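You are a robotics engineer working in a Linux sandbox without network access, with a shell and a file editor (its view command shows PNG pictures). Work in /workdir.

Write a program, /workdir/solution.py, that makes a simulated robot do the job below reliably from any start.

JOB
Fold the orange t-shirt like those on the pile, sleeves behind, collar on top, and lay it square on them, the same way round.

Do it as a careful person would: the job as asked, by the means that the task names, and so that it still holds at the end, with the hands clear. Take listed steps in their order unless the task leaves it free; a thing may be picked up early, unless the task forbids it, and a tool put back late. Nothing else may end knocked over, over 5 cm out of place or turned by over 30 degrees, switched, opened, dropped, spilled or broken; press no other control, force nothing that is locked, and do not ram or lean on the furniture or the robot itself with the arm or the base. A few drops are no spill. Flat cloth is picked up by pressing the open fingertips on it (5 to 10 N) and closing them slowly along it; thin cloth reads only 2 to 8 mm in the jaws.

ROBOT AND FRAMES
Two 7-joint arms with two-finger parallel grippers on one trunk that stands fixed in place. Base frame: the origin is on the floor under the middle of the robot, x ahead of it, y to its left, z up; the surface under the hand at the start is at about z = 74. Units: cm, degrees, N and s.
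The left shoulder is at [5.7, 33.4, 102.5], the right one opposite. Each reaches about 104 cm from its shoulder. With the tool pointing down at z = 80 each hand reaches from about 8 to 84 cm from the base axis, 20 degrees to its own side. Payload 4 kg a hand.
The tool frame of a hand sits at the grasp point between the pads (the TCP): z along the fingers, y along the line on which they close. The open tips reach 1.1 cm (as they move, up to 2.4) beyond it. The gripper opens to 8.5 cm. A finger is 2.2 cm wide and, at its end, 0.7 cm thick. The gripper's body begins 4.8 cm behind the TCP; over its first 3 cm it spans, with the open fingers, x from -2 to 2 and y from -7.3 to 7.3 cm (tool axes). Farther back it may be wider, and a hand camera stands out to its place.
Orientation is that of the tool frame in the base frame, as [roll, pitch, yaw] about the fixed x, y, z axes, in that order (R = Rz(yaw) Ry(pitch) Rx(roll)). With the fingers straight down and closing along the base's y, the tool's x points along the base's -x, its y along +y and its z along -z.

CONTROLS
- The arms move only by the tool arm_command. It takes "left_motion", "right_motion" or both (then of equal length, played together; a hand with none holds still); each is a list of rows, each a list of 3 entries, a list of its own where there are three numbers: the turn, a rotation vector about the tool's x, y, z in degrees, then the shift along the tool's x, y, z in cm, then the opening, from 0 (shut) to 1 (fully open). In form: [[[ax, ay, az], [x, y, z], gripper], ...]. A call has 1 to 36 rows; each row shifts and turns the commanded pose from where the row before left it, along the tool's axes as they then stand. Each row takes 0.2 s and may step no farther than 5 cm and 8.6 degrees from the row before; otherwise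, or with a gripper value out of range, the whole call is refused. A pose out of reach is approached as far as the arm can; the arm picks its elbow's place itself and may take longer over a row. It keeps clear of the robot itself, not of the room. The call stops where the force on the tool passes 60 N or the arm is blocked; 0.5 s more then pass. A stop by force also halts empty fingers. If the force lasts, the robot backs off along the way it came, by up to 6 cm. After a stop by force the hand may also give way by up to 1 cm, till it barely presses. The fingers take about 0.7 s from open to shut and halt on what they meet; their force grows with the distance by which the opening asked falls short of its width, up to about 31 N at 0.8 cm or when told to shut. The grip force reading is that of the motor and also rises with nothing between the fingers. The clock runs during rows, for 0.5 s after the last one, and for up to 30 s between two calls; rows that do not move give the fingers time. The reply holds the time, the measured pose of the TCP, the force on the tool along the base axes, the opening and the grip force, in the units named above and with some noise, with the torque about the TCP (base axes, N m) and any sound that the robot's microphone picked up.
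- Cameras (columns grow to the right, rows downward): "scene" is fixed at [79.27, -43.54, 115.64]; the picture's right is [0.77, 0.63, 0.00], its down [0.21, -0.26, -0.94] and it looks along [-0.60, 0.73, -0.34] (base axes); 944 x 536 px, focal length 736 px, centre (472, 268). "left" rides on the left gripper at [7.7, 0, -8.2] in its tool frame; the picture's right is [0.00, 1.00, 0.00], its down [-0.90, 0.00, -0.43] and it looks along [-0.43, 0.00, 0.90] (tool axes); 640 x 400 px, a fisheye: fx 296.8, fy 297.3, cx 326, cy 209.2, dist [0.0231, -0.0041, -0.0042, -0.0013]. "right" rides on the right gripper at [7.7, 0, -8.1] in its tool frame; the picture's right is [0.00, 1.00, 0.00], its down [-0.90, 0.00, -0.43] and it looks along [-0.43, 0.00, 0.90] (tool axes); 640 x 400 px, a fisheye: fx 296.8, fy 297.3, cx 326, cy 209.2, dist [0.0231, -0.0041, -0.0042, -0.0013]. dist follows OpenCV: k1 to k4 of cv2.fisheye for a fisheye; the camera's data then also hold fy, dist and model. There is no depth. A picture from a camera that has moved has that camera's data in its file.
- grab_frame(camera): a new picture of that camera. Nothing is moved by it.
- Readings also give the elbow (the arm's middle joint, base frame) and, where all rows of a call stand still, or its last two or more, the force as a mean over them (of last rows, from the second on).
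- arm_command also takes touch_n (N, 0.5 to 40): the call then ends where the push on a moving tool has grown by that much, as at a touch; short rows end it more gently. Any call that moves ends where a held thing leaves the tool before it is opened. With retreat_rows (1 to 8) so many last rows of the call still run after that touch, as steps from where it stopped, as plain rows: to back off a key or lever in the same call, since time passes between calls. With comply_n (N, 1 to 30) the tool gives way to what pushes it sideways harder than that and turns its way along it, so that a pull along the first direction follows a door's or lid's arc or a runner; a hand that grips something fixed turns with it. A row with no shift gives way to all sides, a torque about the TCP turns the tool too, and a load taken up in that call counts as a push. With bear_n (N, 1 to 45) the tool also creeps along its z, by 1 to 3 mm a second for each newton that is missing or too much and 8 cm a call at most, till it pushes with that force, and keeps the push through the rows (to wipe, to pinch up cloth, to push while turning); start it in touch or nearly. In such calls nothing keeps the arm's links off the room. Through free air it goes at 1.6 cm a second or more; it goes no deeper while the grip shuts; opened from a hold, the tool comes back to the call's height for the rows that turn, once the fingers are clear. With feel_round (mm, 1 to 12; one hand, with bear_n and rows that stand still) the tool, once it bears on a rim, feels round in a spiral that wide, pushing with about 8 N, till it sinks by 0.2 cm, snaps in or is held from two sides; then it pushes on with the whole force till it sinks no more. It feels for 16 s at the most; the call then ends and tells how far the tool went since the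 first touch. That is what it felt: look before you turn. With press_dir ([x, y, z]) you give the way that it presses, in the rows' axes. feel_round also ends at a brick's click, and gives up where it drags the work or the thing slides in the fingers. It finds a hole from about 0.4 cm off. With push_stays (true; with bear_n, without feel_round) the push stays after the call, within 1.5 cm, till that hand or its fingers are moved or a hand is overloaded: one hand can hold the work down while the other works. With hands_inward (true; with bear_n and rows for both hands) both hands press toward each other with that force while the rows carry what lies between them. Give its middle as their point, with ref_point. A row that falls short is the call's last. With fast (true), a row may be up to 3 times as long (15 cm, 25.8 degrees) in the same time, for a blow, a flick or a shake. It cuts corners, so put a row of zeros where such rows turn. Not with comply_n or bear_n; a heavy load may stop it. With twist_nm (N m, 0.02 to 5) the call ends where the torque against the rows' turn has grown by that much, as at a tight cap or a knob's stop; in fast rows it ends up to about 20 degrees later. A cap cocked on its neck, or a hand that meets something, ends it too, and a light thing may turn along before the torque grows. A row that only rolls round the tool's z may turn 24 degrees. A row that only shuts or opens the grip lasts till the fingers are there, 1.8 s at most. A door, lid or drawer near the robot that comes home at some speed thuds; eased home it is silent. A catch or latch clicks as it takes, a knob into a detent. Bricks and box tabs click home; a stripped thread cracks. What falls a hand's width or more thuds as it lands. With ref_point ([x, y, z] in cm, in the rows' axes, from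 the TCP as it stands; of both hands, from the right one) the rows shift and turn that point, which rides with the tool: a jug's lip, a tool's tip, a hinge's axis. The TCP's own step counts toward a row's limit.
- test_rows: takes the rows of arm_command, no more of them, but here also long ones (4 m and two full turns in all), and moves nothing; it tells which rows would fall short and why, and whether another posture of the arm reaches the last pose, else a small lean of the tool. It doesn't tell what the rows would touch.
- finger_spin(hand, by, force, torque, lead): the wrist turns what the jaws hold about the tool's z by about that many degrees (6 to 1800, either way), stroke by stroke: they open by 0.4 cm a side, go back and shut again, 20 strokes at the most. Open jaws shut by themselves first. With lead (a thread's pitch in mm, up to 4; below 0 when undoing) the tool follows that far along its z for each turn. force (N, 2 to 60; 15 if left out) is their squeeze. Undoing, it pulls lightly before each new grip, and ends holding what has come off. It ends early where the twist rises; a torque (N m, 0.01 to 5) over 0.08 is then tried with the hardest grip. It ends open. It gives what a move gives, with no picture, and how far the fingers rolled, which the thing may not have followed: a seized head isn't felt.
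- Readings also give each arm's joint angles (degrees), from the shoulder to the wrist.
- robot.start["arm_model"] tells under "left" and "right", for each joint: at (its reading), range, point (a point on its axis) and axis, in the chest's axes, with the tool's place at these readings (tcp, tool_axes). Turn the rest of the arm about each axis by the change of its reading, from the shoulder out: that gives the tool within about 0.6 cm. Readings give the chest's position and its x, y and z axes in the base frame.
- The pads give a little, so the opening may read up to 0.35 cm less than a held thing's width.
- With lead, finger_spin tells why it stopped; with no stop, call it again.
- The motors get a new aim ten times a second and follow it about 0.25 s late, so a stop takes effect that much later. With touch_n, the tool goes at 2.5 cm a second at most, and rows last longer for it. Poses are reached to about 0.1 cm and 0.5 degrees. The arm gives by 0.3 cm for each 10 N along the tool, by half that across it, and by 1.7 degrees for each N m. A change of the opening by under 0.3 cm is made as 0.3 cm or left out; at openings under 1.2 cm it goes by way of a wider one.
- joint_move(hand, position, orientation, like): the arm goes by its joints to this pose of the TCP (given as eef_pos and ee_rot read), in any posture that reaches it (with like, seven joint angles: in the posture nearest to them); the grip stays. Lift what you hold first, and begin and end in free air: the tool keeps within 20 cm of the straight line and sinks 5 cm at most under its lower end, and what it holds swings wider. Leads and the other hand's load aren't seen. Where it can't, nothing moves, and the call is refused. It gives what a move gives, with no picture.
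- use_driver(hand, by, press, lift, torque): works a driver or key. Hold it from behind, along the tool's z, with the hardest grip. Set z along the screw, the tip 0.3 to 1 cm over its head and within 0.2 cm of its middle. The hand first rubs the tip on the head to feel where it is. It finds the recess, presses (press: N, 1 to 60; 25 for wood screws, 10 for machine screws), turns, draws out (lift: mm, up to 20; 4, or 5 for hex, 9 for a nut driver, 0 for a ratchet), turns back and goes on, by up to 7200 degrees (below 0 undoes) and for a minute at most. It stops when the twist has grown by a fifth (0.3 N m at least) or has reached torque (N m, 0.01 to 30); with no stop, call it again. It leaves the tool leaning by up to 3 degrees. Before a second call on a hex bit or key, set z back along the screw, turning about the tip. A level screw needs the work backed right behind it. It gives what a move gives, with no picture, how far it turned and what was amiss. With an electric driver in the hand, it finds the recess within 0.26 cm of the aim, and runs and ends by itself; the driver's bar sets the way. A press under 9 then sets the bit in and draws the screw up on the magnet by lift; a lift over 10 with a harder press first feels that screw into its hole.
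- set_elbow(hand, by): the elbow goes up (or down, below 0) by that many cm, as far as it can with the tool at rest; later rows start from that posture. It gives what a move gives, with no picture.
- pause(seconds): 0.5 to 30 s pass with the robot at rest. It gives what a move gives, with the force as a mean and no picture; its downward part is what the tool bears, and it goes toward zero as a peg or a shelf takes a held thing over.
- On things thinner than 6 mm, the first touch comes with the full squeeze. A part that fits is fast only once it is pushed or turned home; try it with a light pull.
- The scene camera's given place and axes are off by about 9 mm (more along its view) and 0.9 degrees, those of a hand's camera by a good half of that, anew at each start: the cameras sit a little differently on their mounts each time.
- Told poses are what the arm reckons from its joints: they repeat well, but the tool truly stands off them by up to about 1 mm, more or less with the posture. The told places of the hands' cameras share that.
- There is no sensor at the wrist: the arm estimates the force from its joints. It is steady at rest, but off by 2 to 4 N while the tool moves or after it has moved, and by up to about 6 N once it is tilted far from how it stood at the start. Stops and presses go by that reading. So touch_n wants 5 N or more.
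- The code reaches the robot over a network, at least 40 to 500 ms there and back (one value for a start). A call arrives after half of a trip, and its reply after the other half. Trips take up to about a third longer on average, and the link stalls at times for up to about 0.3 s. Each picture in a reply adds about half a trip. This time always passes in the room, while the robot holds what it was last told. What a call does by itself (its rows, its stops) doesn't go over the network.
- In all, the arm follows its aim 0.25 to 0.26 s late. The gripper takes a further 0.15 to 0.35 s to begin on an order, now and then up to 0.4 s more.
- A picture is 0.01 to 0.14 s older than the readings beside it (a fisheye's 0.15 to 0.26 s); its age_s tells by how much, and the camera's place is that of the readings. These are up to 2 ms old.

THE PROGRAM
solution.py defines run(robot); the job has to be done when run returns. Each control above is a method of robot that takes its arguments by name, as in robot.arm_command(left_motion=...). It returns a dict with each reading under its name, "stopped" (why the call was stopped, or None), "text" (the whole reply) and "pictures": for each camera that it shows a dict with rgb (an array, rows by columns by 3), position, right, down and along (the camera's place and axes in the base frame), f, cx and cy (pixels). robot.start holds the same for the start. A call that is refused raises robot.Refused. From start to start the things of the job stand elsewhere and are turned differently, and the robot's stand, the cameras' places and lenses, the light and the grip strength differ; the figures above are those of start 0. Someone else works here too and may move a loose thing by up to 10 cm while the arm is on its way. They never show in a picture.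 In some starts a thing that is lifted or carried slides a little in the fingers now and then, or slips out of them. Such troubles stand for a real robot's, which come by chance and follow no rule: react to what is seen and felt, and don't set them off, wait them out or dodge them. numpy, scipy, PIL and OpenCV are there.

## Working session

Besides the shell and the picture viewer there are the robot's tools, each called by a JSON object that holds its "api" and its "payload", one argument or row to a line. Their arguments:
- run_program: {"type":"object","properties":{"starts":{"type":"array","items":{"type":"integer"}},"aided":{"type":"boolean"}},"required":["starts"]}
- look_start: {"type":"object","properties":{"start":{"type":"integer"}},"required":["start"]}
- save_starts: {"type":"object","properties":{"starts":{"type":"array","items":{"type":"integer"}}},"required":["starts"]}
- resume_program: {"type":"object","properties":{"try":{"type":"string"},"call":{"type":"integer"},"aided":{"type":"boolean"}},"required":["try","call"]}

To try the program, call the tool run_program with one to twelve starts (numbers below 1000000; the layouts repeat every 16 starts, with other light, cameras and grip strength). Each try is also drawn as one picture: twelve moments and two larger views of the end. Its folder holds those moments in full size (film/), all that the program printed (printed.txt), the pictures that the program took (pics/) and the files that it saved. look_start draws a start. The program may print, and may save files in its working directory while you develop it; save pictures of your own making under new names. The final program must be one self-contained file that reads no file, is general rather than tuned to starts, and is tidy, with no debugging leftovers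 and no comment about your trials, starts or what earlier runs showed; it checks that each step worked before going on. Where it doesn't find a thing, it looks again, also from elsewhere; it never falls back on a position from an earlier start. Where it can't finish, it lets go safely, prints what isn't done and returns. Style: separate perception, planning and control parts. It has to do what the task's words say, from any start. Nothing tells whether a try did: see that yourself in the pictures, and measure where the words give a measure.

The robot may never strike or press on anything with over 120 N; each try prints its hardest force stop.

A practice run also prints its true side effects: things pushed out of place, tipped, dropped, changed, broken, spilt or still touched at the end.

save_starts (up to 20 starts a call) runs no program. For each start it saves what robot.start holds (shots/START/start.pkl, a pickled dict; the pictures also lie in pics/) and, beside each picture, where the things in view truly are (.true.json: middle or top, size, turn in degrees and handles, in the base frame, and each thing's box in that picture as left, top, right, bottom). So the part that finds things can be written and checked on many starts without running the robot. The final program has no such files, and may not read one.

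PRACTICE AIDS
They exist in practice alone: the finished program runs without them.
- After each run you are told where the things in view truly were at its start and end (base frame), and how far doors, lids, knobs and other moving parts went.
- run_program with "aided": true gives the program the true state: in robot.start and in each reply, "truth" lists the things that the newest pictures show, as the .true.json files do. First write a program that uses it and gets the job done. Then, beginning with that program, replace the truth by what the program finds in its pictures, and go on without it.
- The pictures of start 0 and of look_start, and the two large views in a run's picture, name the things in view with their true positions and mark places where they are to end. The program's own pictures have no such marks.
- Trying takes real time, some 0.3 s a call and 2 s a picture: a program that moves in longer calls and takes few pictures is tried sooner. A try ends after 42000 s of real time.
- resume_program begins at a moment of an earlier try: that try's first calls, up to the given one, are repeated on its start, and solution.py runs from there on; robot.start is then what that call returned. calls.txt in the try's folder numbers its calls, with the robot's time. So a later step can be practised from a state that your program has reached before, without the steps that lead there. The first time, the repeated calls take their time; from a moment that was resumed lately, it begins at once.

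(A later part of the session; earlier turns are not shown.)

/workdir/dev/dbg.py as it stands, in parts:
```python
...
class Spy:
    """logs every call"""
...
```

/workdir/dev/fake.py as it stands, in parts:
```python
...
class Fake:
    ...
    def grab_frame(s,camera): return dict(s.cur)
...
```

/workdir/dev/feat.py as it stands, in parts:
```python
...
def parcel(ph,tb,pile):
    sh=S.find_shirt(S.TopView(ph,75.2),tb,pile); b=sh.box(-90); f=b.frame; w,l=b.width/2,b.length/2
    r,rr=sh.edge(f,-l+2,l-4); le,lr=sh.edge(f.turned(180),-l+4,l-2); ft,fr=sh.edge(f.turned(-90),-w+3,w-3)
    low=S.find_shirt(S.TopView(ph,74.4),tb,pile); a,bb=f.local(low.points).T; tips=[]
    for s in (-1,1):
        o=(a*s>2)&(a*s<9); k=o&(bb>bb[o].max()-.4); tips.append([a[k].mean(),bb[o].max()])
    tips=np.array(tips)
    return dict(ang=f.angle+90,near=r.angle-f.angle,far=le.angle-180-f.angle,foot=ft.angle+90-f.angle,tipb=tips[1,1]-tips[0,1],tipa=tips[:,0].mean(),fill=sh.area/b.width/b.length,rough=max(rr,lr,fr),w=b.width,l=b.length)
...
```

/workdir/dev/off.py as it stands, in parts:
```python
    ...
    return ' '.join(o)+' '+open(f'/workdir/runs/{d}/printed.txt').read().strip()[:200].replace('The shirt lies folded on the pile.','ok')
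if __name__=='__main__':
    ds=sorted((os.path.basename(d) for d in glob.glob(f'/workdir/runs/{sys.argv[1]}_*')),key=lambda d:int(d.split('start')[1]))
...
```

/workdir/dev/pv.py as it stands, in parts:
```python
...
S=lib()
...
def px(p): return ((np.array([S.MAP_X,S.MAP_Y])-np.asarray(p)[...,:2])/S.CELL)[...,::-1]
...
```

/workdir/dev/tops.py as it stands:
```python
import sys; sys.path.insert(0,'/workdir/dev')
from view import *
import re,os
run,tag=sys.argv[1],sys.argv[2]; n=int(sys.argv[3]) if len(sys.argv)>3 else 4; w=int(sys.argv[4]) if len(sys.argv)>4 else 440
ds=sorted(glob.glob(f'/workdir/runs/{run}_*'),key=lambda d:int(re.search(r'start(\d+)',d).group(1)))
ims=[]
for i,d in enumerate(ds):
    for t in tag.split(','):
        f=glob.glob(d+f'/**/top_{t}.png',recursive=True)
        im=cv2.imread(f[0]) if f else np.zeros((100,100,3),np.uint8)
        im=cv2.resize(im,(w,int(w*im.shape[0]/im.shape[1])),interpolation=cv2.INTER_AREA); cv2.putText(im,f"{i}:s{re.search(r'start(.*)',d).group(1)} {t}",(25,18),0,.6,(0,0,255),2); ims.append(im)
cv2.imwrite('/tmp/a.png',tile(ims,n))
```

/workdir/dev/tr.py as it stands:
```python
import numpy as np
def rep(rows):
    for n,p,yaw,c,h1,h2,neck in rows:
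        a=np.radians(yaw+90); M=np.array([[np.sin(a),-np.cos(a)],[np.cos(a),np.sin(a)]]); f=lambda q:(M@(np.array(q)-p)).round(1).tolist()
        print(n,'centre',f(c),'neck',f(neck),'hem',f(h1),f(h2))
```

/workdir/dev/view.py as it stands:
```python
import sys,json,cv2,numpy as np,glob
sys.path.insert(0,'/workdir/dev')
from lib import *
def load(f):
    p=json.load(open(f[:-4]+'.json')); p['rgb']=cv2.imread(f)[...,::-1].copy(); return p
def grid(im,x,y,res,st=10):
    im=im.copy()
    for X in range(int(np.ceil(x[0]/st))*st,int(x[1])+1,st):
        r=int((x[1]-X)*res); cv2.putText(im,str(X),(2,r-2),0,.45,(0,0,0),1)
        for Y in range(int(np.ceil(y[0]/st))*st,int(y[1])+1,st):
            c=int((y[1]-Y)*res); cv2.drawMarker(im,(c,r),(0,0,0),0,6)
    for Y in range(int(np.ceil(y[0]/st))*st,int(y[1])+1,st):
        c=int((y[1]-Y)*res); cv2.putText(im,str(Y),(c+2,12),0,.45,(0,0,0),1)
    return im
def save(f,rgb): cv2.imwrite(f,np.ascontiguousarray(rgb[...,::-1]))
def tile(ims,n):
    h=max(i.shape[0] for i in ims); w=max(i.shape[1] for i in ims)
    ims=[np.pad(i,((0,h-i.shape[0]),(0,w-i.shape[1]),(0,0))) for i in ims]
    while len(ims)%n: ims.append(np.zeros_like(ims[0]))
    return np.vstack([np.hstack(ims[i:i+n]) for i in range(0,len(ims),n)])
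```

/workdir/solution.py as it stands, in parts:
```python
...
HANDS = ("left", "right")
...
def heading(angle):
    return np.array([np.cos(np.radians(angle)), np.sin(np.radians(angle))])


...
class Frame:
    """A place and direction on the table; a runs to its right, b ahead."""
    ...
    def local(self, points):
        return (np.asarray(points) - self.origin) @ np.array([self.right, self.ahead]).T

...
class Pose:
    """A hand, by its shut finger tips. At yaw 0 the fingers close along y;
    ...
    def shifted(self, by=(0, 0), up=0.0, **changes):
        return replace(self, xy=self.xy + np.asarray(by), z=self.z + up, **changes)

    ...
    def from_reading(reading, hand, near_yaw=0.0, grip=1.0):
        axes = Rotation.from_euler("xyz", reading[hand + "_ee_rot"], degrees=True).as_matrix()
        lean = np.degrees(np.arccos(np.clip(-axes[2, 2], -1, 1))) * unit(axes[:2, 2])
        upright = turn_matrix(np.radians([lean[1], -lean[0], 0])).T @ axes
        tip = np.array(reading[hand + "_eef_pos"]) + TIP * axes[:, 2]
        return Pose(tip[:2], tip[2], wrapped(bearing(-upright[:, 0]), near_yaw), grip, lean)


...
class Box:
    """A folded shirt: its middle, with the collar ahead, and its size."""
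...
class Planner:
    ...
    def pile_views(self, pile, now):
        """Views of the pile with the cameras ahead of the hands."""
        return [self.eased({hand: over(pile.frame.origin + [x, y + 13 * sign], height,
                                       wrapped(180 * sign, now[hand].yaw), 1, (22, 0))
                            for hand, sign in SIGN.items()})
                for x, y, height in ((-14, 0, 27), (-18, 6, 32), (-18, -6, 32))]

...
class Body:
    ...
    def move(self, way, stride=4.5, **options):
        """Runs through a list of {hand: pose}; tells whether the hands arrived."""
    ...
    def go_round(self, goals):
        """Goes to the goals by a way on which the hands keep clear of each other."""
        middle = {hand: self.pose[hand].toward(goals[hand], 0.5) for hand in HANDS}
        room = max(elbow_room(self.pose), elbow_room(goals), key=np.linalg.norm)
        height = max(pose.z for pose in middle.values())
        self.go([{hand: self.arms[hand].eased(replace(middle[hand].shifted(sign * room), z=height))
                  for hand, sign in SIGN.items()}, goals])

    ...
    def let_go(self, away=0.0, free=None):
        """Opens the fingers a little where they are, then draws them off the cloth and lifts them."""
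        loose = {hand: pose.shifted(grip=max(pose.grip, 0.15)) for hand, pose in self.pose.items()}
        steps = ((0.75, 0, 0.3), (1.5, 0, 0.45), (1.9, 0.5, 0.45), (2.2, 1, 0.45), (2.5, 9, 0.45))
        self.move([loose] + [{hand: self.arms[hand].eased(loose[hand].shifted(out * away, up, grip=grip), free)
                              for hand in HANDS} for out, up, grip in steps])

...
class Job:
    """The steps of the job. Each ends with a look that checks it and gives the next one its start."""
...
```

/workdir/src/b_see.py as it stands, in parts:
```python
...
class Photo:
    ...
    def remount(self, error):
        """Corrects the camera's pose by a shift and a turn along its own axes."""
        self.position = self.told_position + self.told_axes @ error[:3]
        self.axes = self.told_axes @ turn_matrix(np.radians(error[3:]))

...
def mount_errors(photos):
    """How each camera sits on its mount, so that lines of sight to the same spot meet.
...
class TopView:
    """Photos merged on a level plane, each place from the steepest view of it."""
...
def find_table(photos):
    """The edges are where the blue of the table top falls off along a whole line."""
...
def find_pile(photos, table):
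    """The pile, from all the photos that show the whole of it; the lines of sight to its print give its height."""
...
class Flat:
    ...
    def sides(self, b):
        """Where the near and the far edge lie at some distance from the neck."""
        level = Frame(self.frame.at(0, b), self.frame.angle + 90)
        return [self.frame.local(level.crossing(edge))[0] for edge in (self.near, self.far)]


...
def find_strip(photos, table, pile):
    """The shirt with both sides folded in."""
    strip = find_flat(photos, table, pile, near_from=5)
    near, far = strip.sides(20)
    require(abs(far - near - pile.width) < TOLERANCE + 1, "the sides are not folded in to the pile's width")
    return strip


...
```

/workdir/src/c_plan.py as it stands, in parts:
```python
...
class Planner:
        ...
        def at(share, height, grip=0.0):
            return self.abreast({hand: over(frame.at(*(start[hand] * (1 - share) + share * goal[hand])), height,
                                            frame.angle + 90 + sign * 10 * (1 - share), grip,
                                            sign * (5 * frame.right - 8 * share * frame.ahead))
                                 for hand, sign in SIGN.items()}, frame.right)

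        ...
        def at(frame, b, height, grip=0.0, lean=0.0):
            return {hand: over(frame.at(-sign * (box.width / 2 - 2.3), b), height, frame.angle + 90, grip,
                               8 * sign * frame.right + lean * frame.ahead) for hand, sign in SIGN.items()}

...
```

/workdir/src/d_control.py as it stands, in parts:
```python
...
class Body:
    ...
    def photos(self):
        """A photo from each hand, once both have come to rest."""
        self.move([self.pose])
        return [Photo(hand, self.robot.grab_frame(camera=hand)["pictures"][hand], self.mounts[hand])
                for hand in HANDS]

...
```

```bash
cd /workdir && python3 dev/off.py 031; python3 dev/tops.py 031 d 4 400; cd dev; python3 - <<'E'
from tr import rep
rep([(20012,[68.6,-2.1],-88,[67.2,-2.3],[76.3,4.0],[77.3,-6.1],[78.4,-1.8]),
(21005,[76.4,-12.3],-67,[74.7,-12.8],[80.5,-5.9],[84.1,-14.9],[85.4,-7.2]),
(22014,[72.4,-7.5],-114,[71.7,-7.0],[80.8,-7.1],[76.3,-17.2],[82.7,-10.9]),
(23007,[74.6,-7.6],-96,[73.3,-7.5],[81.3,-5.5],[81.8,-14.4],[84.3,-8.0]),
(24006,[68.3,-21.0],-74,[67.3,-21.4],[75.2,-15.5],[76.1,-24.4],[78.0,-18.2]),
(25008,[70.8,-4.6],-79,[69.3,-4.8],[76.3,.5],[78,-10],[80.9,-1.4]),
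(26001,[72,-5.2],-106,[70,-4.5],[80.4,-2],[76.4,-12.3],[81.4,-7.9]),
(27010,[71.8,-11.9],-71,[70.7,-12.1],[77.1,-5.8],[81.5,-17.3],[80.9,-6.5]),
(28003,[71.8,-7.1],-65,[71,-7.4],[78.6,-1.1],[80.1,-7.9],[81.3,-2.6]),
(29012,[74.1,-11.5],-95,[72.8,-11.4],[82.6,-8.3],[81.8,-16.9],[84.5,-12.5]),
(30005,[71,-.3],-68,[70.2,-.7],[77.4,7],[80.6,-1.2],[81,2.9]),
(31015,[68.6,-14.3],-93,[67.3,-14.3],[74.5,-11.2],[74.2,-20.9],[79.2,-15.7])])
E
```

```text
20012 n12 L [42.1,42.1] S [-9.8,8.7,-8.8,8.7] P [6.3,18.5,21.3] F [0.4,-0.5,-0.1,0.9,-0.1,2.7] miss [0.8] ok
21005 n12 L [42.1,42.4] S [-9.3,9.6,-7.9,9.6] P [5.3,18.6,22.1] F [0.1,-0.8,1.1,1.0,0.5,3.1] miss [1.2] ok
22014 n12 L [42.1,42.2] S [-8.7,9.8,-7.4,9.8] P [4.0,18.5,22.1] F [-0.1,-0.1,-0.3,1.1,0.3,2.7] miss [0.7] ok
23007 n12 L [42.7,42.6] S [-9.3,9.2,-8.1,9.2] P [1.4,18.0,21.6] F [0.3,-0.6,-0.9,0.6,-0.1,2.9] miss [0.8] ok
24006 n12 L [42.6,42.7] S [-9.5,9.0,-8.8,9.0] P [3.3,18.5,21.9] F [0.1,-0.3,0.5,0.7,-0.4,2.8] miss [0.6] ok
25008 n12 L [42.1,42.3] S [-9.0,9.5,-7.2,9.5] P [7.3,18.1,22.1] F [0.1,-0.5,0.1,0.8,0.6,2.9] miss [0.8] ok
26001 n12 L [42.8,42.7] S [-9.0,9.2,-7.7,9.2] P [5.0,18.7,21.7] F [0.3,-1.1,0.0,0.7,-0.4,3.1] miss [1.3] ok
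27010 n12 L [42.4,42.5] S [-8.8,9.3,-7.9,9.3] P [3.4,17.8,22.0] F [0.0,-0.4,1.5,1.3,0.0,3.2] miss [1.0] ok
28003 n12 L [42.4,42.3] S [-8.4,9.2,-7.8,9.2] P [1.1,17.4,21.5] F [0.1,-0.3,-3.0,0.1,-0.4,2.7] miss [1.0] ok
29012 n12 L [42.6,42.6] S [-8.9,9.4,-8.1,9.4] P [3.5,18.4,21.9] F [0.2,-0.3,-0.2,0.8,-0.0,2.9] miss [0.7] ok
30005 n12 L [42.1,42.2] S [-9.4,9.4,-7.1,9.4] P [4.5,18.4,21.1] F [0.3,-0.1,-1.0,1.3,-0.2,2.7] miss [1.1] ok
31015 n12 L [42.6,42.5] S [-9.3,9.3,-8.1,9.3] P [3.3,18.7,22.2] F [0.5,-0.5,-0.9,0.6,-0.2,3.1] miss [1.0] ok
20012 centre [0.2, -1.4] neck [0.0, 9.8] hem [-5.8, 7.9] [4.3, 8.6]
21005 centre [-0.2, -1.8] neck [-1.2, 10.3] hem [-4.3, 6.3] [5.4, 6.1]
22014 centre [-0.2, -0.8] neck [-1.1, 10.8] hem [-3.8, 7.5] [7.3, 7.5]
23007 centre [0.0, -1.3] neck [-0.6, 9.7] hem [-2.8, 6.4] [6.0, 7.9]
24006 centre [0.1, -1.1] neck [-0.0, 10.1] hem [-3.4, 8.1] [5.4, 6.6]
25008 centre [-0.1, -1.5] neck [-1.2, 10.5] hem [-4.0, 6.4] [6.7, 6.0]
26001 centre [-0.1, -2.1] neck [0.0, 9.8] hem [-5.4, 7.2] [5.6, 6.2]
27010 centre [-0.2, -1.1] neck [-2.1, 10.4] hem [-4.0, 7.0] [8.3, 7.4]
28003 centre [-0.1, -0.9] neck [-0.1, 10.5] hem [-2.6, 8.7] [4.2, 7.2]
29012 centre [0.0, -1.3] neck [0.1, 10.4] hem [-3.9, 8.2] [4.7, 8.1]
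30005 centre [0.1, -0.9] neck [0.8, 10.5] hem [-4.4, 8.7] [4.4, 8.6]
31015 centre [0.1, -1.3] neck [0.8, 10.7] hem [-3.4, 5.7] [6.3, 5.9]
```

View /tmp/a.png

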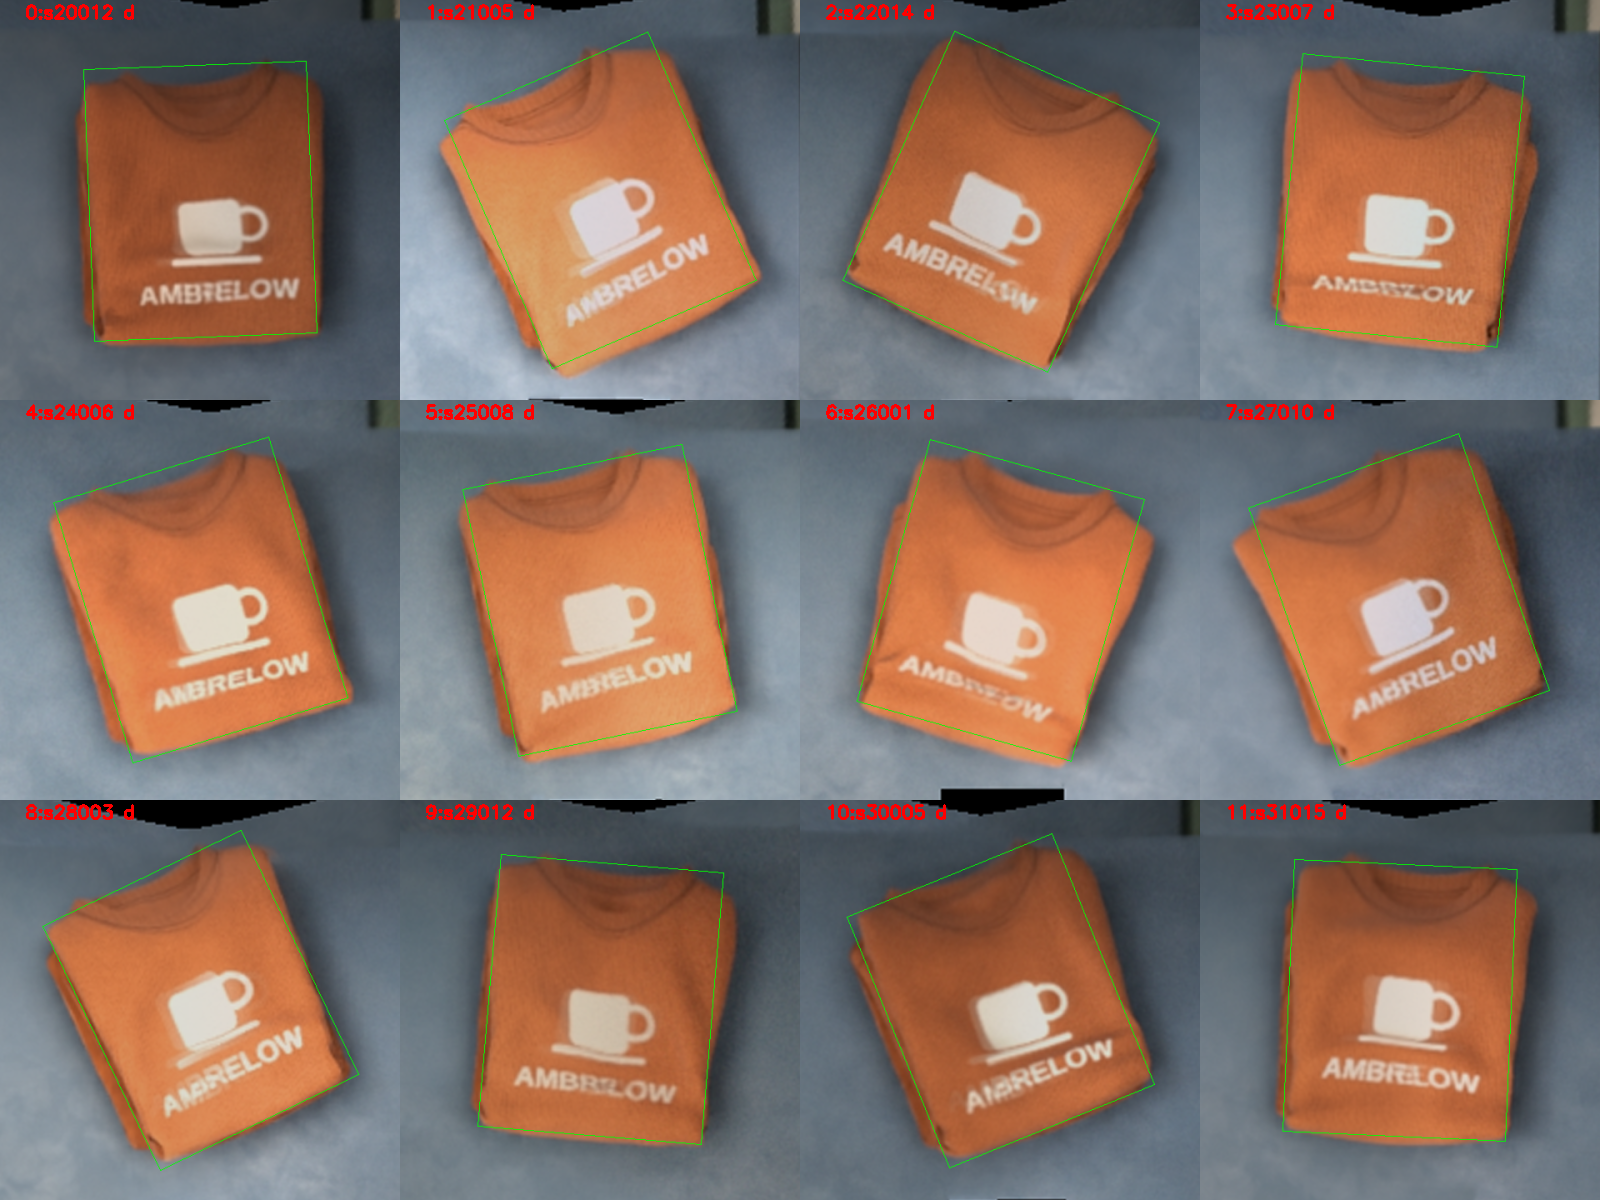

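```bash
cd /workdir && ls runs/031_start27010/film runs/031_start27010/pics | tr '\n' ' ' | cut -c1-900; python3 - <<'E'
import cv2,numpy as np,glob
rows=[]
for s in (27010,26001,23007,30005):
    d=f'/workdir/runs/031_start{s}'; P=sorted(glob.glob(d+'/pics/*.png'))[-2:]; F=sorted(glob.glob(d+'/film/*'))[-1]
    r=[]
    for f in P+[F]:
        im=cv2.imread(f); b,g,rr=cv2.split(im.astype(float)+1); m=((rr-b)/(rr+b)>.33)&(g<.72*rr)&(g>.35*rr)
        m=cv2.morphologyEx(np.uint8(m),cv2.MORPH_OPEN,np.ones((7,7)))
        n,l,st,c=cv2.connectedComponentsWithStats(m); k=1+st[1:,4].argmax(); x,y,w,h=st[k,:4]; S=int(max(w,h)*1.15)
        r.append(cv2.resize(cv2.getRectSubPix(im,(S,S),(x+w/2,y+h/2)),(380,380),interpolation=cv2.INTER_CUBIC))
    rows.append(np.vstack(r))
cv2.imwrite('/tmp/a.png',np.hstack(rows))
E
```

```text
runs/031_start27010/film: 00_0s.png 01_15s.png 02_38s.png 03_50s.png 04_69s.png 05_87s.png 06_105s.png 07_123s.png 08_140s.png 09_160s.png 10_181s.png 11_198s.png  runs/031_start27010/pics: 000_left.json 000_left.png 000_right.json 000_right.png 000_scene.json 000_scene.png 006_left.json 006_left.png 007_right.json 007_right.png 011_left.json 011_left.png 012_right.json 012_right.png 016_left.json 016_left.png 017_right.json 017_right.png 024_left.json 024_left.png 025_right.json 025_right.png 036_left.json 036_left.png 037_right.json 037_right.png 044_left.json 044_left.png 045_right.json 045_right.png 055_left.json 055_left.png 056_right.json 056_right.png 063_left.json 063_left.png 064_right.json 064_right.png 074_left.json 074_left.png 075_right.json 075_right.png 078_left.json 078_left.png 079_right.json 079_right.png 085_left.json 085_left.png 086_right.json 086_right.png 097_left.
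```

View /tmp/a.png

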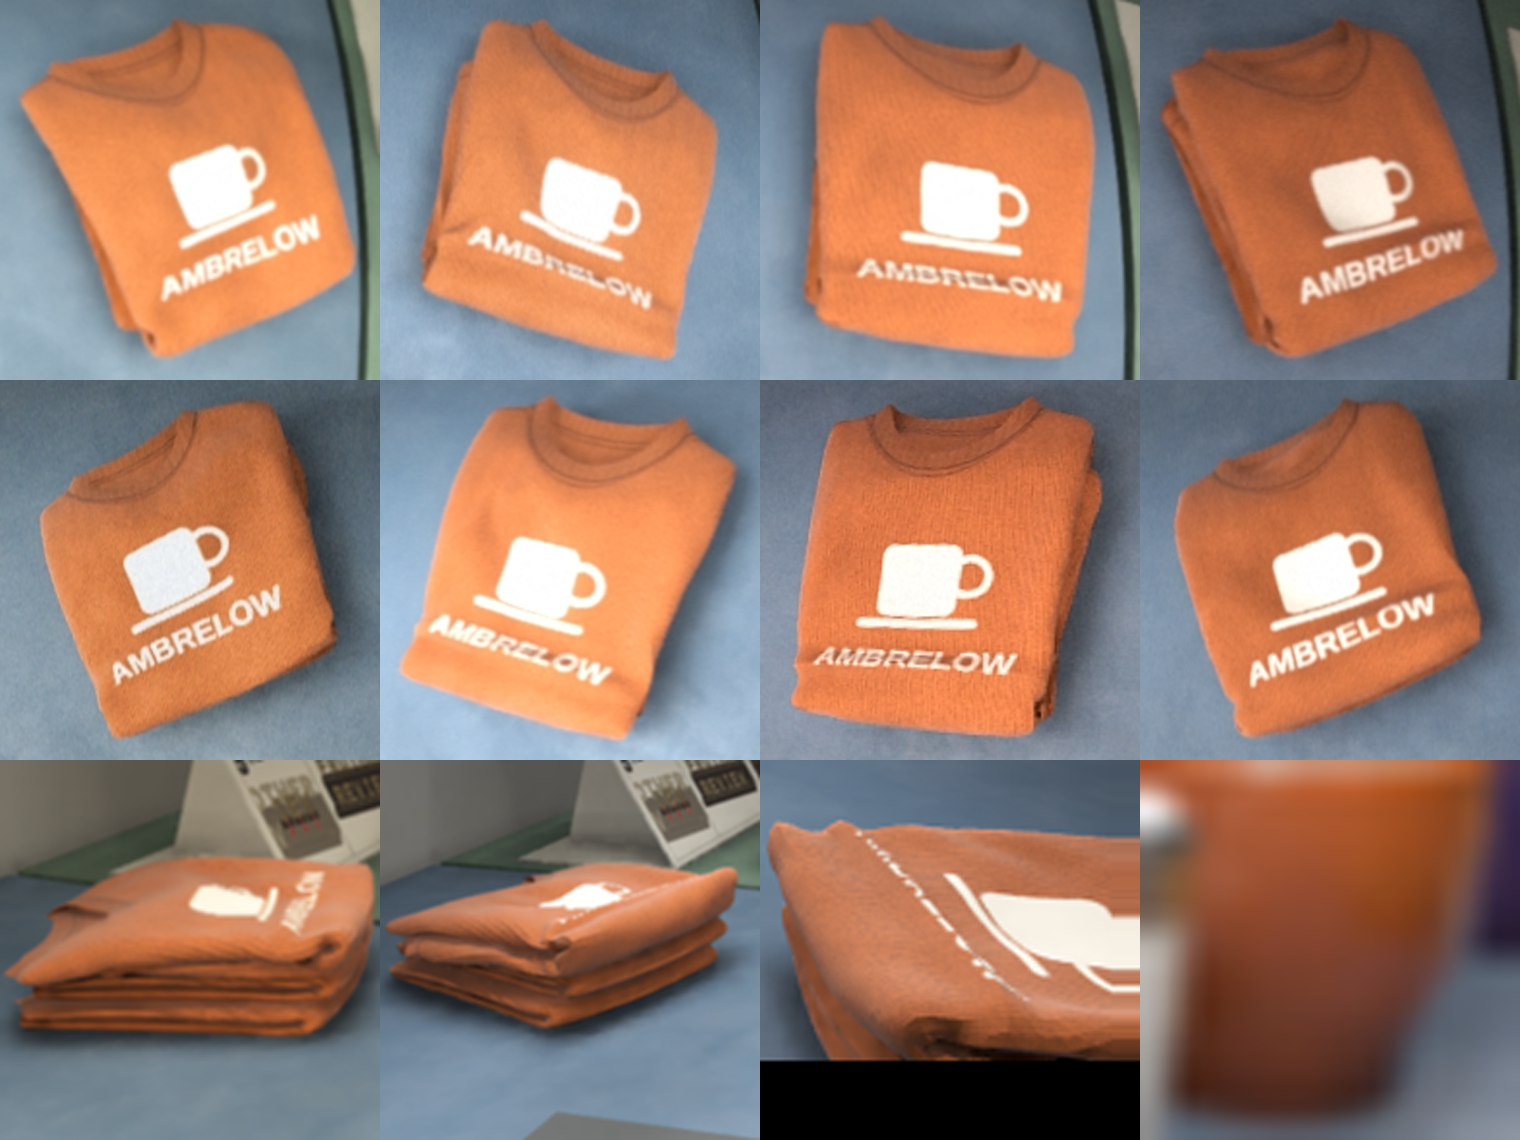

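```bash
cd /workdir && cat dev/feat.py | head -30; cat > dev/f2.py <<'E'
import sys; sys.path.insert(0,'/workdir/dev')
from feat import *
import off,pickle
from view import tile
N={'030':dict(zip((0,2,3,4,6,7,10,11,12,13,14,15),(-.2,-.4,-.3,-.4,.2,.3,.2,0,-.3,-1.5,0,.1))),
'031':dict(zip((20012,21005,22014,23007,24006,25008,26001,27010,28003,29012,30005,31015),(0,-1.2,-1.1,-.6,0,-1.2,0,-2.1,-.1,.1,.8,.8)))}
def one3(a):
    d,n=a
    P=[p for p in photos(d) if not p.name.startswith('000')]; m=S.mount_errors(P[:6]); [p.remount(m[p.hand]) for p in P]; tb=S.find_table(P[:6]); pile=S.find_pile(P[:6],tb); g=lambda i:P[2*i:2*i+2]
    s=S.find_strip(g(6),tb,pile); q=parcel(g(9),tb,pile); a=q['ang']-s.frame.angle+90
    ims=[]
    for i,z in ((6,74.6),(9,75.2)):
        rgb=(S.TopView(g(i),z).rgb*.85).clip(0,255).astype(np.uint8); A,B=np.meshgrid(np.arange(-13,13,.1),np.arange(24,-4,-.1)); U=px(s.frame.at(A,B)).astype(np.float32)
        im=cv2.remap(rgb,U[...,0],U[...,1],cv2.INTER_CUBIC)[...,::-1].copy(); ims.append(im)
    M=cv2.remap(np.uint8(s.shape.mask),U[...,0],U[...,1],cv2.INTER_NEAREST); cv2.drawContours(im,cv2.findContours(M,0,1)[0],-1,(0,255,0),1)
    cv2.putText(im,f'{d[9:]} N{n}',(5,16),0,.55,(255,255,255),2)
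    return n,d,[s.frame.angle-90,s.hem.angle-s.frame.angle-90,np.mean(s.sides(4)),np.mean(s.sides(40)),a+q['near'],a+q['far'],a+q['foot']],ims
if __name__=='__main__':
    with Pool(6) as p: R=sorted(p.map(one3,[(f'{r}_start{s}',n) for r in N for s,n in N[r].items()]),key=lambda r:r[0])
    print('N dir | ang hem mid4 mid40 near far foot')
    for r in R: print(r[0],r[1][9:],np.round(r[2],1).tolist())
    X=np.array([r[2] for r in R]); y=np.array([r[0] for r in R]); print(np.round([np.corrcoef(x,y)[0,1] for x in X.T],2))
    pickle.dump(R,open('/workdir/dev/f2.pkl','wb')); cv2.imwrite('/tmp/a.png',tile([r[3][1] for r in R],6))
E
python3 dev/f2.py
```

```text
import sys; sys.path.insert(0,'/workdir/dev')
from pv import *
import ast
from multiprocessing import Pool
HAND={'025':dict(zip((1008,2017,3010,4003,5012,6005,7014,8007,9016,10009,11018,12011),(-1.4,-.1,-.4,-.4,2.3,.9,-.2,.5,.2,-.2,1.5,-1.))),'026':{0:-.6,1:1.7,2:.4,3:-.2,4:-2.2,5:.35,6:1.2,8:-.4,9:2.2}}
def parcel(ph,tb,pile):
    sh=S.find_shirt(S.TopView(ph,75.2),tb,pile); b=sh.box(-90); f=b.frame; w,l=b.width/2,b.length/2
    r,rr=sh.edge(f,-l+2,l-4); le,lr=sh.edge(f.turned(180),-l+4,l-2); ft,fr=sh.edge(f.turned(-90),-w+3,w-3)
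    low=S.find_shirt(S.TopView(ph,74.4),tb,pile); a,bb=f.local(low.points).T; tips=[]
    for s in (-1,1):
        o=(a*s>2)&(a*s<9); k=o&(bb>bb[o].max()-.4); tips.append([a[k].mean(),bb[o].max()])
    tips=np.array(tips)
    return dict(ang=f.angle+90,near=r.angle-f.angle,far=le.angle-180-f.angle,foot=ft.angle+90-f.angle,tipb=tips[1,1]-tips[0,1],tipa=tips[:,0].mean(),fill=sh.area/b.width/b.length,rough=max(rr,lr,fr),w=b.width,l=b.length)
def one(d):
    run,n=d.split('_start'); n=int(n); P=[p for p in photos(d) if not p.name.startswith('000')]
    m=S.mount_errors(P[:6]); [p.remount(m[p.hand]) for p in P]; tb=S.find_table(P[:6]); pile=S.find_pile(P[:6],tb); g=lambda i:P[2*i:2*i+2]; o=dict(d=d)
    h=S.find_heap(P[:6],tb,pile); o.update(harea=h.shape.area,hspan=np.linalg.norm(h.hem.origin-h.sleeve),hb=S.wrapped(S.bearing(h.hem.origin-h.sleeve)-h.hem.angle))
    if d=='026_start10':
        h=S.find_heap(g(4),tb,pile); print('bad heap',h.shape.area,np.linalg.norm(h.hem.origin-h.sleeve),S.wrapped(S.bearing(h.hem.origin-h.sleeve)-h.hem.angle))
    if d=='026_start11':
        for i in (11,13,15,17):
            try: print('bad parcel',i,{k:round(float(v),2) for k,v in parcel(g(i),tb,pile).items()})
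            except Exception as e: print(i,e)
    try:
        if run in HAND: o['N']=HAND[run][n]
        else:
            t=open(f'/workdir/runs/{d}/log.txt').read(); o['N']=float(re.search(r'RESULT.* neck \[(.*?),',t).group(1)); w=re.findall(r'pinch call \d+ \[\(([\d.]+), .*?\), \(([\d.]+),',t); o['dw']=float(w[-1][0])-float(w[-1][1]); o['dwh']=float(w[-2][0])-float(w[-2][1])
        o.update(parcel(g(len(P)//2-3),tb,pile)); o['head']=S.wrapped(pile.frame.angle); o['px']=pile.frame.origin[0]
        if len(P)==24:
            s=S.find_strip(g(6),tb,pile); o.update(s4=np.mean(s.sides(4)),s21=np.mean(s.sides(21)),hem=s.hem.angle-s.frame.angle-90,P=o['ang']-s.frame.angle+90,sang=s.frame.angle-90)
N dir | ang hem mid4 mid40 near far foot
-2.1 27010 [-0.2, 3.9, 0.3, 0.7, 4.4, 3.3, 3.1]
-1.5 13 [0.4, 4.4, 0.2, 1.1, 4.0, 4.1, 1.5]
-1.2 21005 [0.1, 2.5, 0.1, 0.8, 5.6, 4.3, 5.6]
-1.2 25008 [1.2, 3.1, 0.2, 1.1, 6.9, 5.9, 5.3]
-1.1 22014 [0.4, 3.1, 0.6, 1.2, 2.9, 3.4, 4.6]
-0.6 23007 [0.4, 4.1, -0.0, 0.6, 1.2, 1.1, 1.0]
-0.4 2 [-0.6, 3.7, 0.1, 0.5, 3.9, 3.2, 0.8]
-0.4 4 [-1.7, 7.0, -0.4, -0.3, 3.5, 8.0, 5.1]
-0.3 3 [-0.1, 3.1, 0.3, 0.9, 4.7, 2.3, 1.3]
-0.3 12 [-1.0, 6.8, 0.0, 0.6, 7.2, 2.6, 4.3]
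-0.2 0 [-0.4, 3.9, 0.1, 0.8, 1.7, 2.8, -0.8]
-0.1 28003 [-0.7, 4.4, 0.4, 0.7, 4.0, 1.4, 1.0]
0 11 [-1.6, 5.1, -0.4, 0.2, 4.9, 6.4, 5.8]
0 14 [-0.6, 5.8, 0.1, 0.5, 6.5, 4.4, 3.8]
0 20012 [0.2, 8.6, -0.5, -0.0, 6.9, 6.5, 5.6]
0 24006 [-0.4, 6.6, -0.3, 0.1, 6.1, 2.7, 2.7]
0 26001 [-0.5, 3.2, 0.1, 0.8, 5.9, 5.9, 4.7]
0.1 15 [-0.2, 3.7, 0.1, 0.8, 5.4, 2.5, 3.9]
0.1 29012 [-0.5, 4.1, 0.2, 0.6, 5.0, 3.9, 2.8]
0.2 6 [-0.9, 4.6, -0.3, 0.6, -0.1, 1.3, -1.5]
0.2 10 [0.0, 4.9, -0.5, 0.3, 3.2, 5.3, 0.4]
0.3 7 [-1.2, 6.4, -0.3, 0.0, 3.1, 2.5, 0.6]
0.8 30005 [-0.1, 6.2, 0.0, 1.1, 6.8, 3.5, 3.3]
0.8 31015 [0.1, 5.8, -0.0, 0.6, 3.8, 4.5, 1.2]
[-0.37  0.46 -0.46 -0.34  0.02 -0.03 -0.24]
```

View /tmp/a.png

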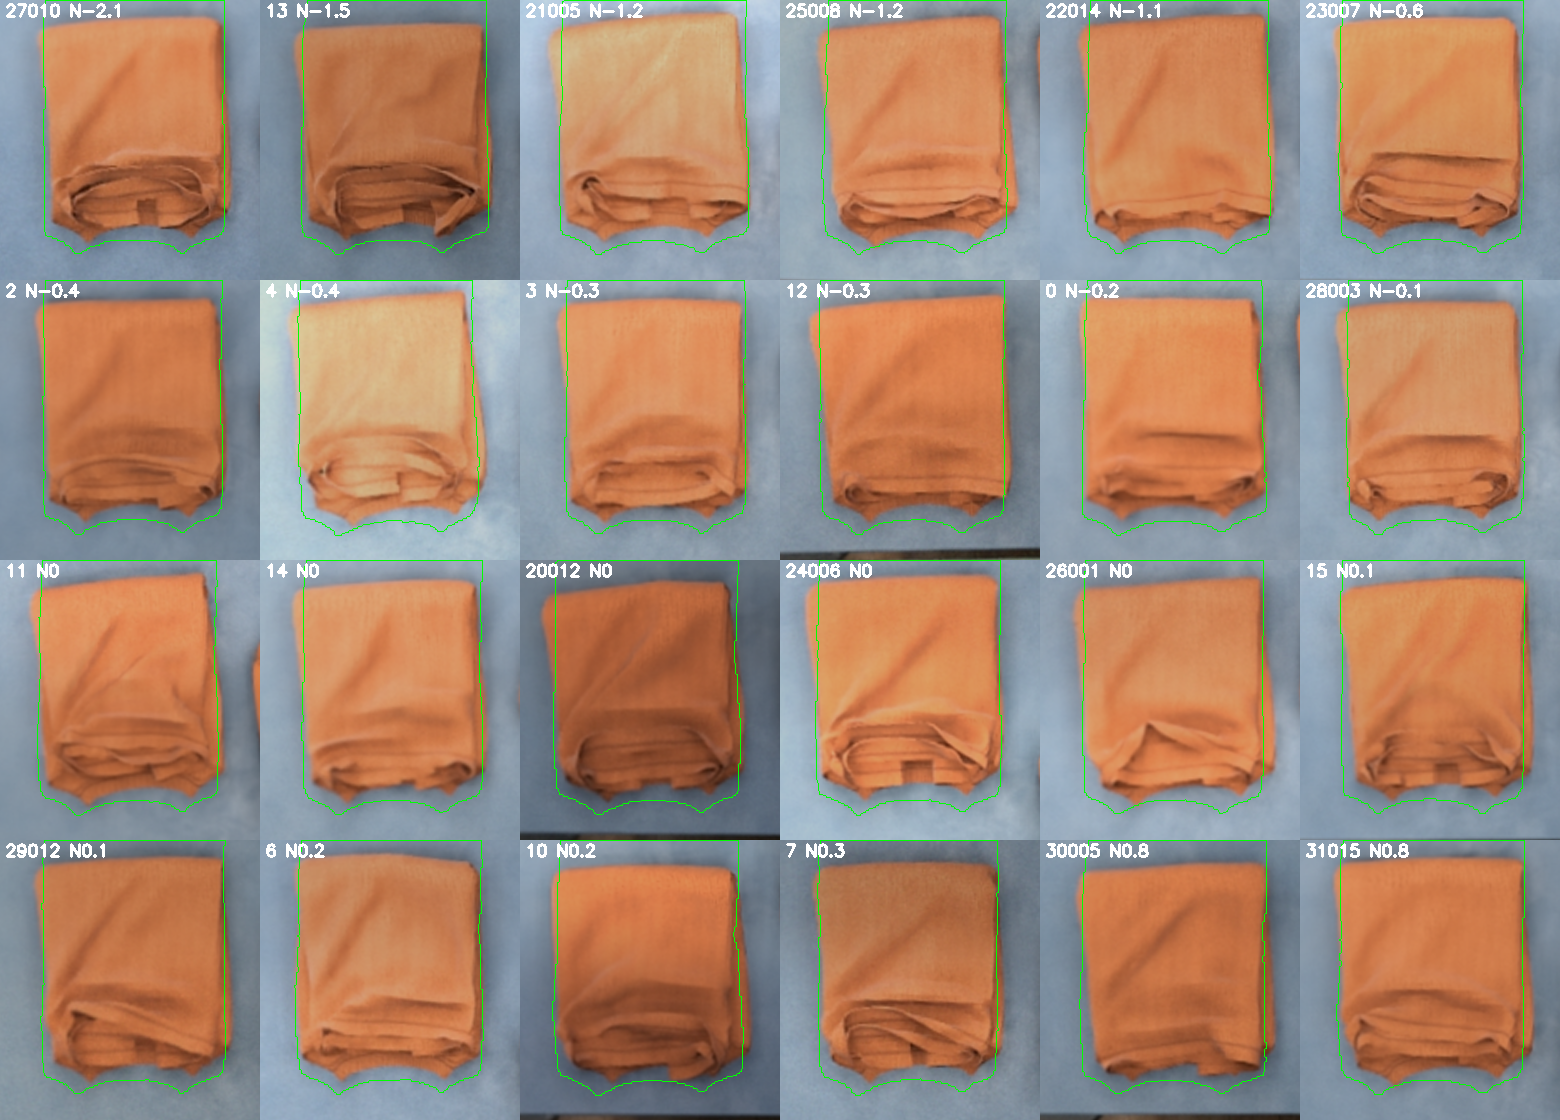

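```bash
cd /workdir && sed -n 69,73p runs/031_start26001/calls.txt; cat > dev/r6.py <<'E'

def r1(*v): return np.round(np.hstack(v),1).tolist()
def run(robot):
  try:
    R=Spy(robot); job=Job(R); b=job.body
    for h in HANDS: b.pose[h]=Pose.from_reading(robot.start,h,90,0)
    ahead=heading(b.pose['left'].yaw-90); mid=(b.pose['left'].xy+b.pose['right'].xy)/2
    b.move([{h:p.shifted(-1.2*ahead,-0.1) for h,p in b.pose.items()}])
    b.let_go(-1.5*ahead,ahead)
    b.go_round(job.planner.pile_views(Box(Frame(mid+8.3*ahead,0),1,1),b.pose)[0]); b.photos(); R.grab_frame(camera='scene')
    p=R.truth['pile']; t=R.truth['shirt']; f=Frame(np.array(p['centre'][:2]),p['yaw']+90)
    print('RESULT neck',r1(f.local(t['neck'][:2])),'corners',[r1(f.local(c[:2])) for c in t['corners']],'top',t['top_z'])
  except Exception:
    import traceback; print(traceback.format_exc())
E
cat src/[a-d]_*.py dev/dbg.py dev/r6.py > solution.py
```

```text
69 142.6 s arm_command
70 150.4 s arm_command
71 153.6 s arm_command
72 156.4 s arm_command
73 160.4 s arm_command
```

{"api": "resume_program", "payload": {
  "try": "031_start26001",
  "call": 71,
  "aided": true
}}

```text
start 26001: the program ran to its end; ended at 163 s after 7 calls; force stops 0; side effects: none; picture: runs/032_start26001/film.png
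truly, at the start (base frame, cm): orange t-shirt middle [39.8, -3.8, 74.9], its own corners (two of the hem, then the upper outer ends) [[42.8, -2.6, 74.8], [51.2, 4.5, 75.5], [45.8, -27.0, 74.1], [50.5, 1.9, 74.8]], the middle of its top edge [52.5, -2.0, 74.2], 46% lying open; h letter block middle [53.6, -38.0, 77.1], turned -99.0 degrees; o letter block middle [45.8, -38.0, 77.1], turned -109.0 degrees; w letter block middle [38.0, -38.0, 77.1], turned -88.0 degrees; folded orange t-shirt middle [72.0, -5.2, 77.1], turned -106.0 degrees; e letter block middle [53.6, -45.5, 77.1], turned -95.0 degrees; folded orange t-shirt middle [73.0, -5.1, 75.0], turned -108.0 degrees; r letter block middle [45.8, -45.5, 77.1], turned 83.0 degrees; p letter block middle [38.0, -45.5, 77.1], turned -75.0 degrees; yellow bar towel middle [70.6, 50.1, 74.4], its own corners [[65.9, 68.7, 74.1], [73.0, 55.1, 74.3], [72.6, 42.0, 74.3], [65.7, 62.0, 74.2]], 44% lying open; e letter block middle [53.6, -53.0, 77.1], turned -83.0 degrees; r letter block middle [45.8, -53.0, 77.1], turned -82.0 degrees
truly, at the end (base frame, cm): orange t-shirt middle [69.1, -4.3, 79.4], its own corners (two of the hem, then the upper outer ends) [[79.9, -2.0, 78.8], [75.9, -12.2, 79.2], [74.9, -2.7, 80.3], [72.3, -8.0, 78.7]], the middle of its top edge [80.1, -7.7, 78.3], 29% lying open; folded orange t-shirt middle [72.0, -5.2, 77.1], turned -106.0 degrees; h letter block middle [53.6, -38.0, 77.1], turned -99.0 degrees; folded orange t-shirt middle [73.0, -5.1, 75.0], turned -108.0 degrees; o letter block middle [45.8, -38.0, 77.1], turned -109.0 degrees; e letter block middle [53.6, -45.5, 77.1], turned -95.0 degrees; w letter block middle [38.0, -38.0, 77.1], turned -88.0 degrees; r letter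 block middle [45.8, -45.5, 77.1], turned 83.0 degrees; p letter block middle [38.0, -45.5, 77.1], turned -75.0 degrees; e letter block middle [53.6, -53.0, 77.1], turned -83.0 degrees; stepped sign base middle [64.0, -53.0, 78.1], turned -90.0 degrees; r letter block middle [45.8, -53.0, 77.1], turned -82.0 degrees
RESULT neck [0.2, 8.5] corners [[9.0, -12.6], [10.1, 7.1], [-8.8, 8.2], [-8.5, -12.9]] top 81.4
```

{"api": "resume_program", "payload": {
  "try": "031_start23007",
  "call": 71,
  "aided": true
}}

```text
start 23007: the program ran to its end; ended at 186 s after 7 calls; force stops 0; side effects: none; picture: runs/033_start23007/film.png
truly, at the start (base frame, cm): orange t-shirt middle [39.9, 5.6, 74.9], its own corners (two of the hem, then the upper outer ends) [[42.8, 7.1, 74.8], [50.6, 14.7, 75.5], [47.5, -17.1, 74.1], [50.1, 12.0, 74.8]], the middle of its top edge [52.3, 8.3, 74.2], 46% lying open; h letter block middle [53.6, -33.0, 77.1], turned -99.0 degrees; o letter block middle [45.8, -33.0, 77.1], turned -109.0 degrees; folded orange t-shirt middle [74.6, -7.6, 77.1], turned -96.0 degrees; w letter block middle [38.0, -33.0, 77.1], turned -88.0 degrees; folded orange t-shirt middle [75.6, -7.9, 75.0], turned -99.0 degrees; e letter block middle [53.6, -40.5, 77.1], turned -95.0 degrees; r letter block middle [45.8, -40.5, 77.1], turned 83.0 degrees; p letter block middle [38.0, -40.5, 77.1], turned -75.0 degrees; e letter block middle [53.6, -48.0, 77.1], turned -83.0 degrees; r letter block middle [45.8, -48.0, 77.1], turned -82.0 degrees; stepped sign base middle [64.0, -48.0, 78.1], turned -90.0 degrees; e letter block middle [38.0, -48.0, 77.1], turned 96.0 degrees
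truly, at the end (base frame, cm): orange t-shirt middle [72.4, -7.4, 79.4], its own corners (two of the hem, then the upper outer ends) [[80.5, -5.4, 80.0], [81.0, -14.3, 78.8], [77.2, -3.2, 80.5], [77.5, -10.9, 79.5]], the middle of its top edge [83.4, -7.9, 78.3], 29% lying open; h letter block middle [53.6, -33.0, 77.1], turned -99.0 degrees; o letter block middle [45.8, -33.0, 77.1], turned -109.0 degrees; folded orange t-shirt middle [74.6, -7.6, 77.1], turned -96.0 degrees; e letter block middle [53.6, -40.5, 77.1], turned -95.0 degrees; folded orange t-shirt middle [75.6, -7.9, 75.0], turned -99.0 degrees; r letter block middle [45.8, -40.5, 77.1], turned 83.0 degrees; w letter block middle [38.0, -33.0, 77.1], turned -88.0 degrees; stepped sign base middle [64.0, -48.0, 78.1], turned -90.0 degrees; e letter block middle [53.6, -48.0, 77.1], turned -83.0 degrees; p letter block middle [38.0, -40.5, 77.1], turned -75.0 degrees; r letter block middle [45.8, -48.0, 77.1], turned -82.0 degrees; leaflet middle [85.9, -48.0, 87.3], turned -90.0 degrees; e letter block middle [38.0, -48.0, 77.1], turned 96.0 degrees; t letter block middle [53.6, -55.5, 77.1], turned -92.0 degrees
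RESULT neck [-0.6, 8.8] corners [[7.9, -12.1], [9.2, 8.1], [-9.5, 8.4], [-8.3, -11.9]] top 81.4
```

```bash
cd /workdir && cp dev/final_031.py solution.py && cat > dev/close.py <<'E'
import cv2,numpy as np,glob,sys
rows=[]
for s in sys.argv[1:]:
    d=f'/workdir/runs/{s}'; P=[sorted(glob.glob(d+f'/pics/*{c}.png'))[-1] for c in ('left','right')]
    r=[]
    for f in P:
        im=cv2.imread(f); b,g,rr=cv2.split(im.astype(float)+1); m=((rr-b)/(rr+b)>.33)&(g<.72*rr)&(g>.35*rr)
        m=cv2.morphologyEx(np.uint8(m),cv2.MORPH_OPEN,np.ones((7,7)))
        n,l,st,c=cv2.connectedComponentsWithStats(m); k=1+st[1:,4].argmax(); x,y,w,h=st[k,:4]; S=int(max(w,h)*1.15)
        r.append(cv2.resize(cv2.getRectSubPix(im,(S,S),(x+w/2,y+h/2)),(340,340),interpolation=cv2.INTER_CUBIC))
    rows.append(np.vstack(r))
cv2.imwrite('/tmp/a.png',np.hstack(rows))
E
python3 dev/close.py 031_start26001 032_start26001 031_start23007 033_start23007
```

```text
(no output)
```

View /tmp/a.png

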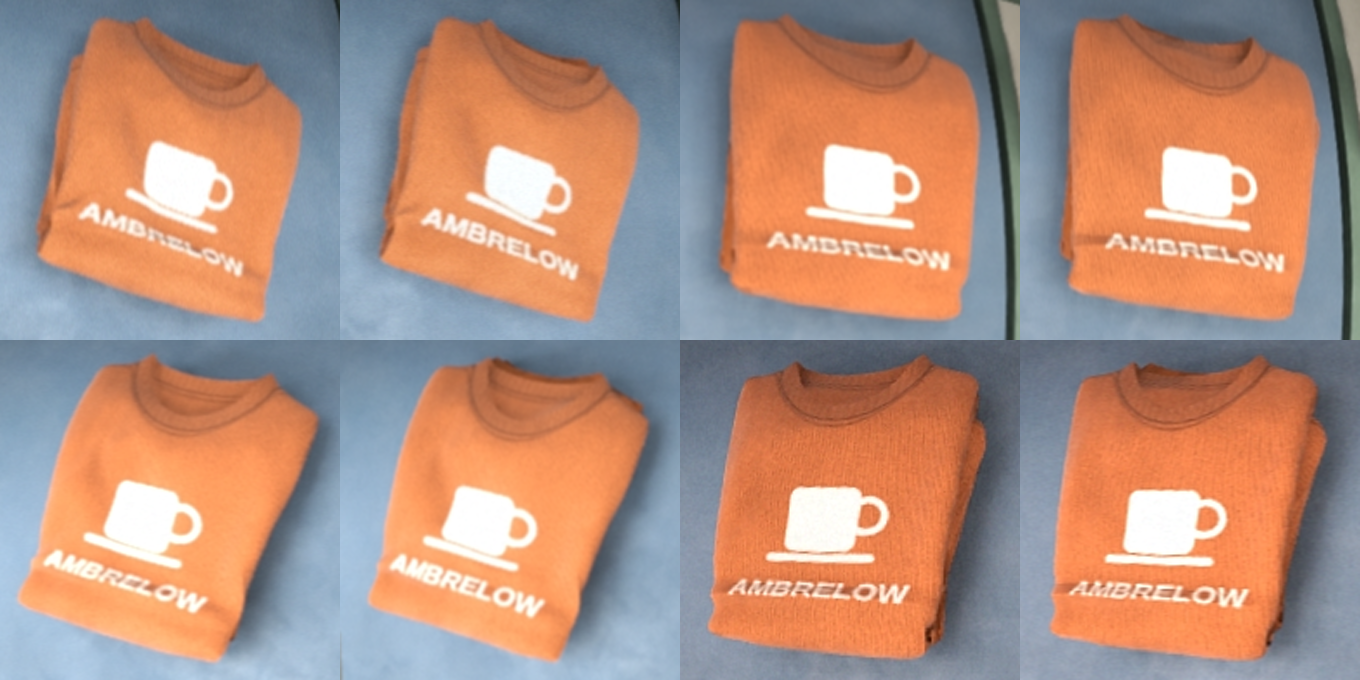

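```bash
cd /workdir && cmp solution.py runs/031_start20012/solution.py && cat src/[a-d]_*.py | cmp - solution.py && python3 -c "print([n%16 for n in (40328,51737,63914,77291,184653,250766,333335,419274,576483,688889,742150,901234)])"
```

```text
[8, 9, 10, 11, 13, 14, 7, 10, 3, 9, 6, 2]
```

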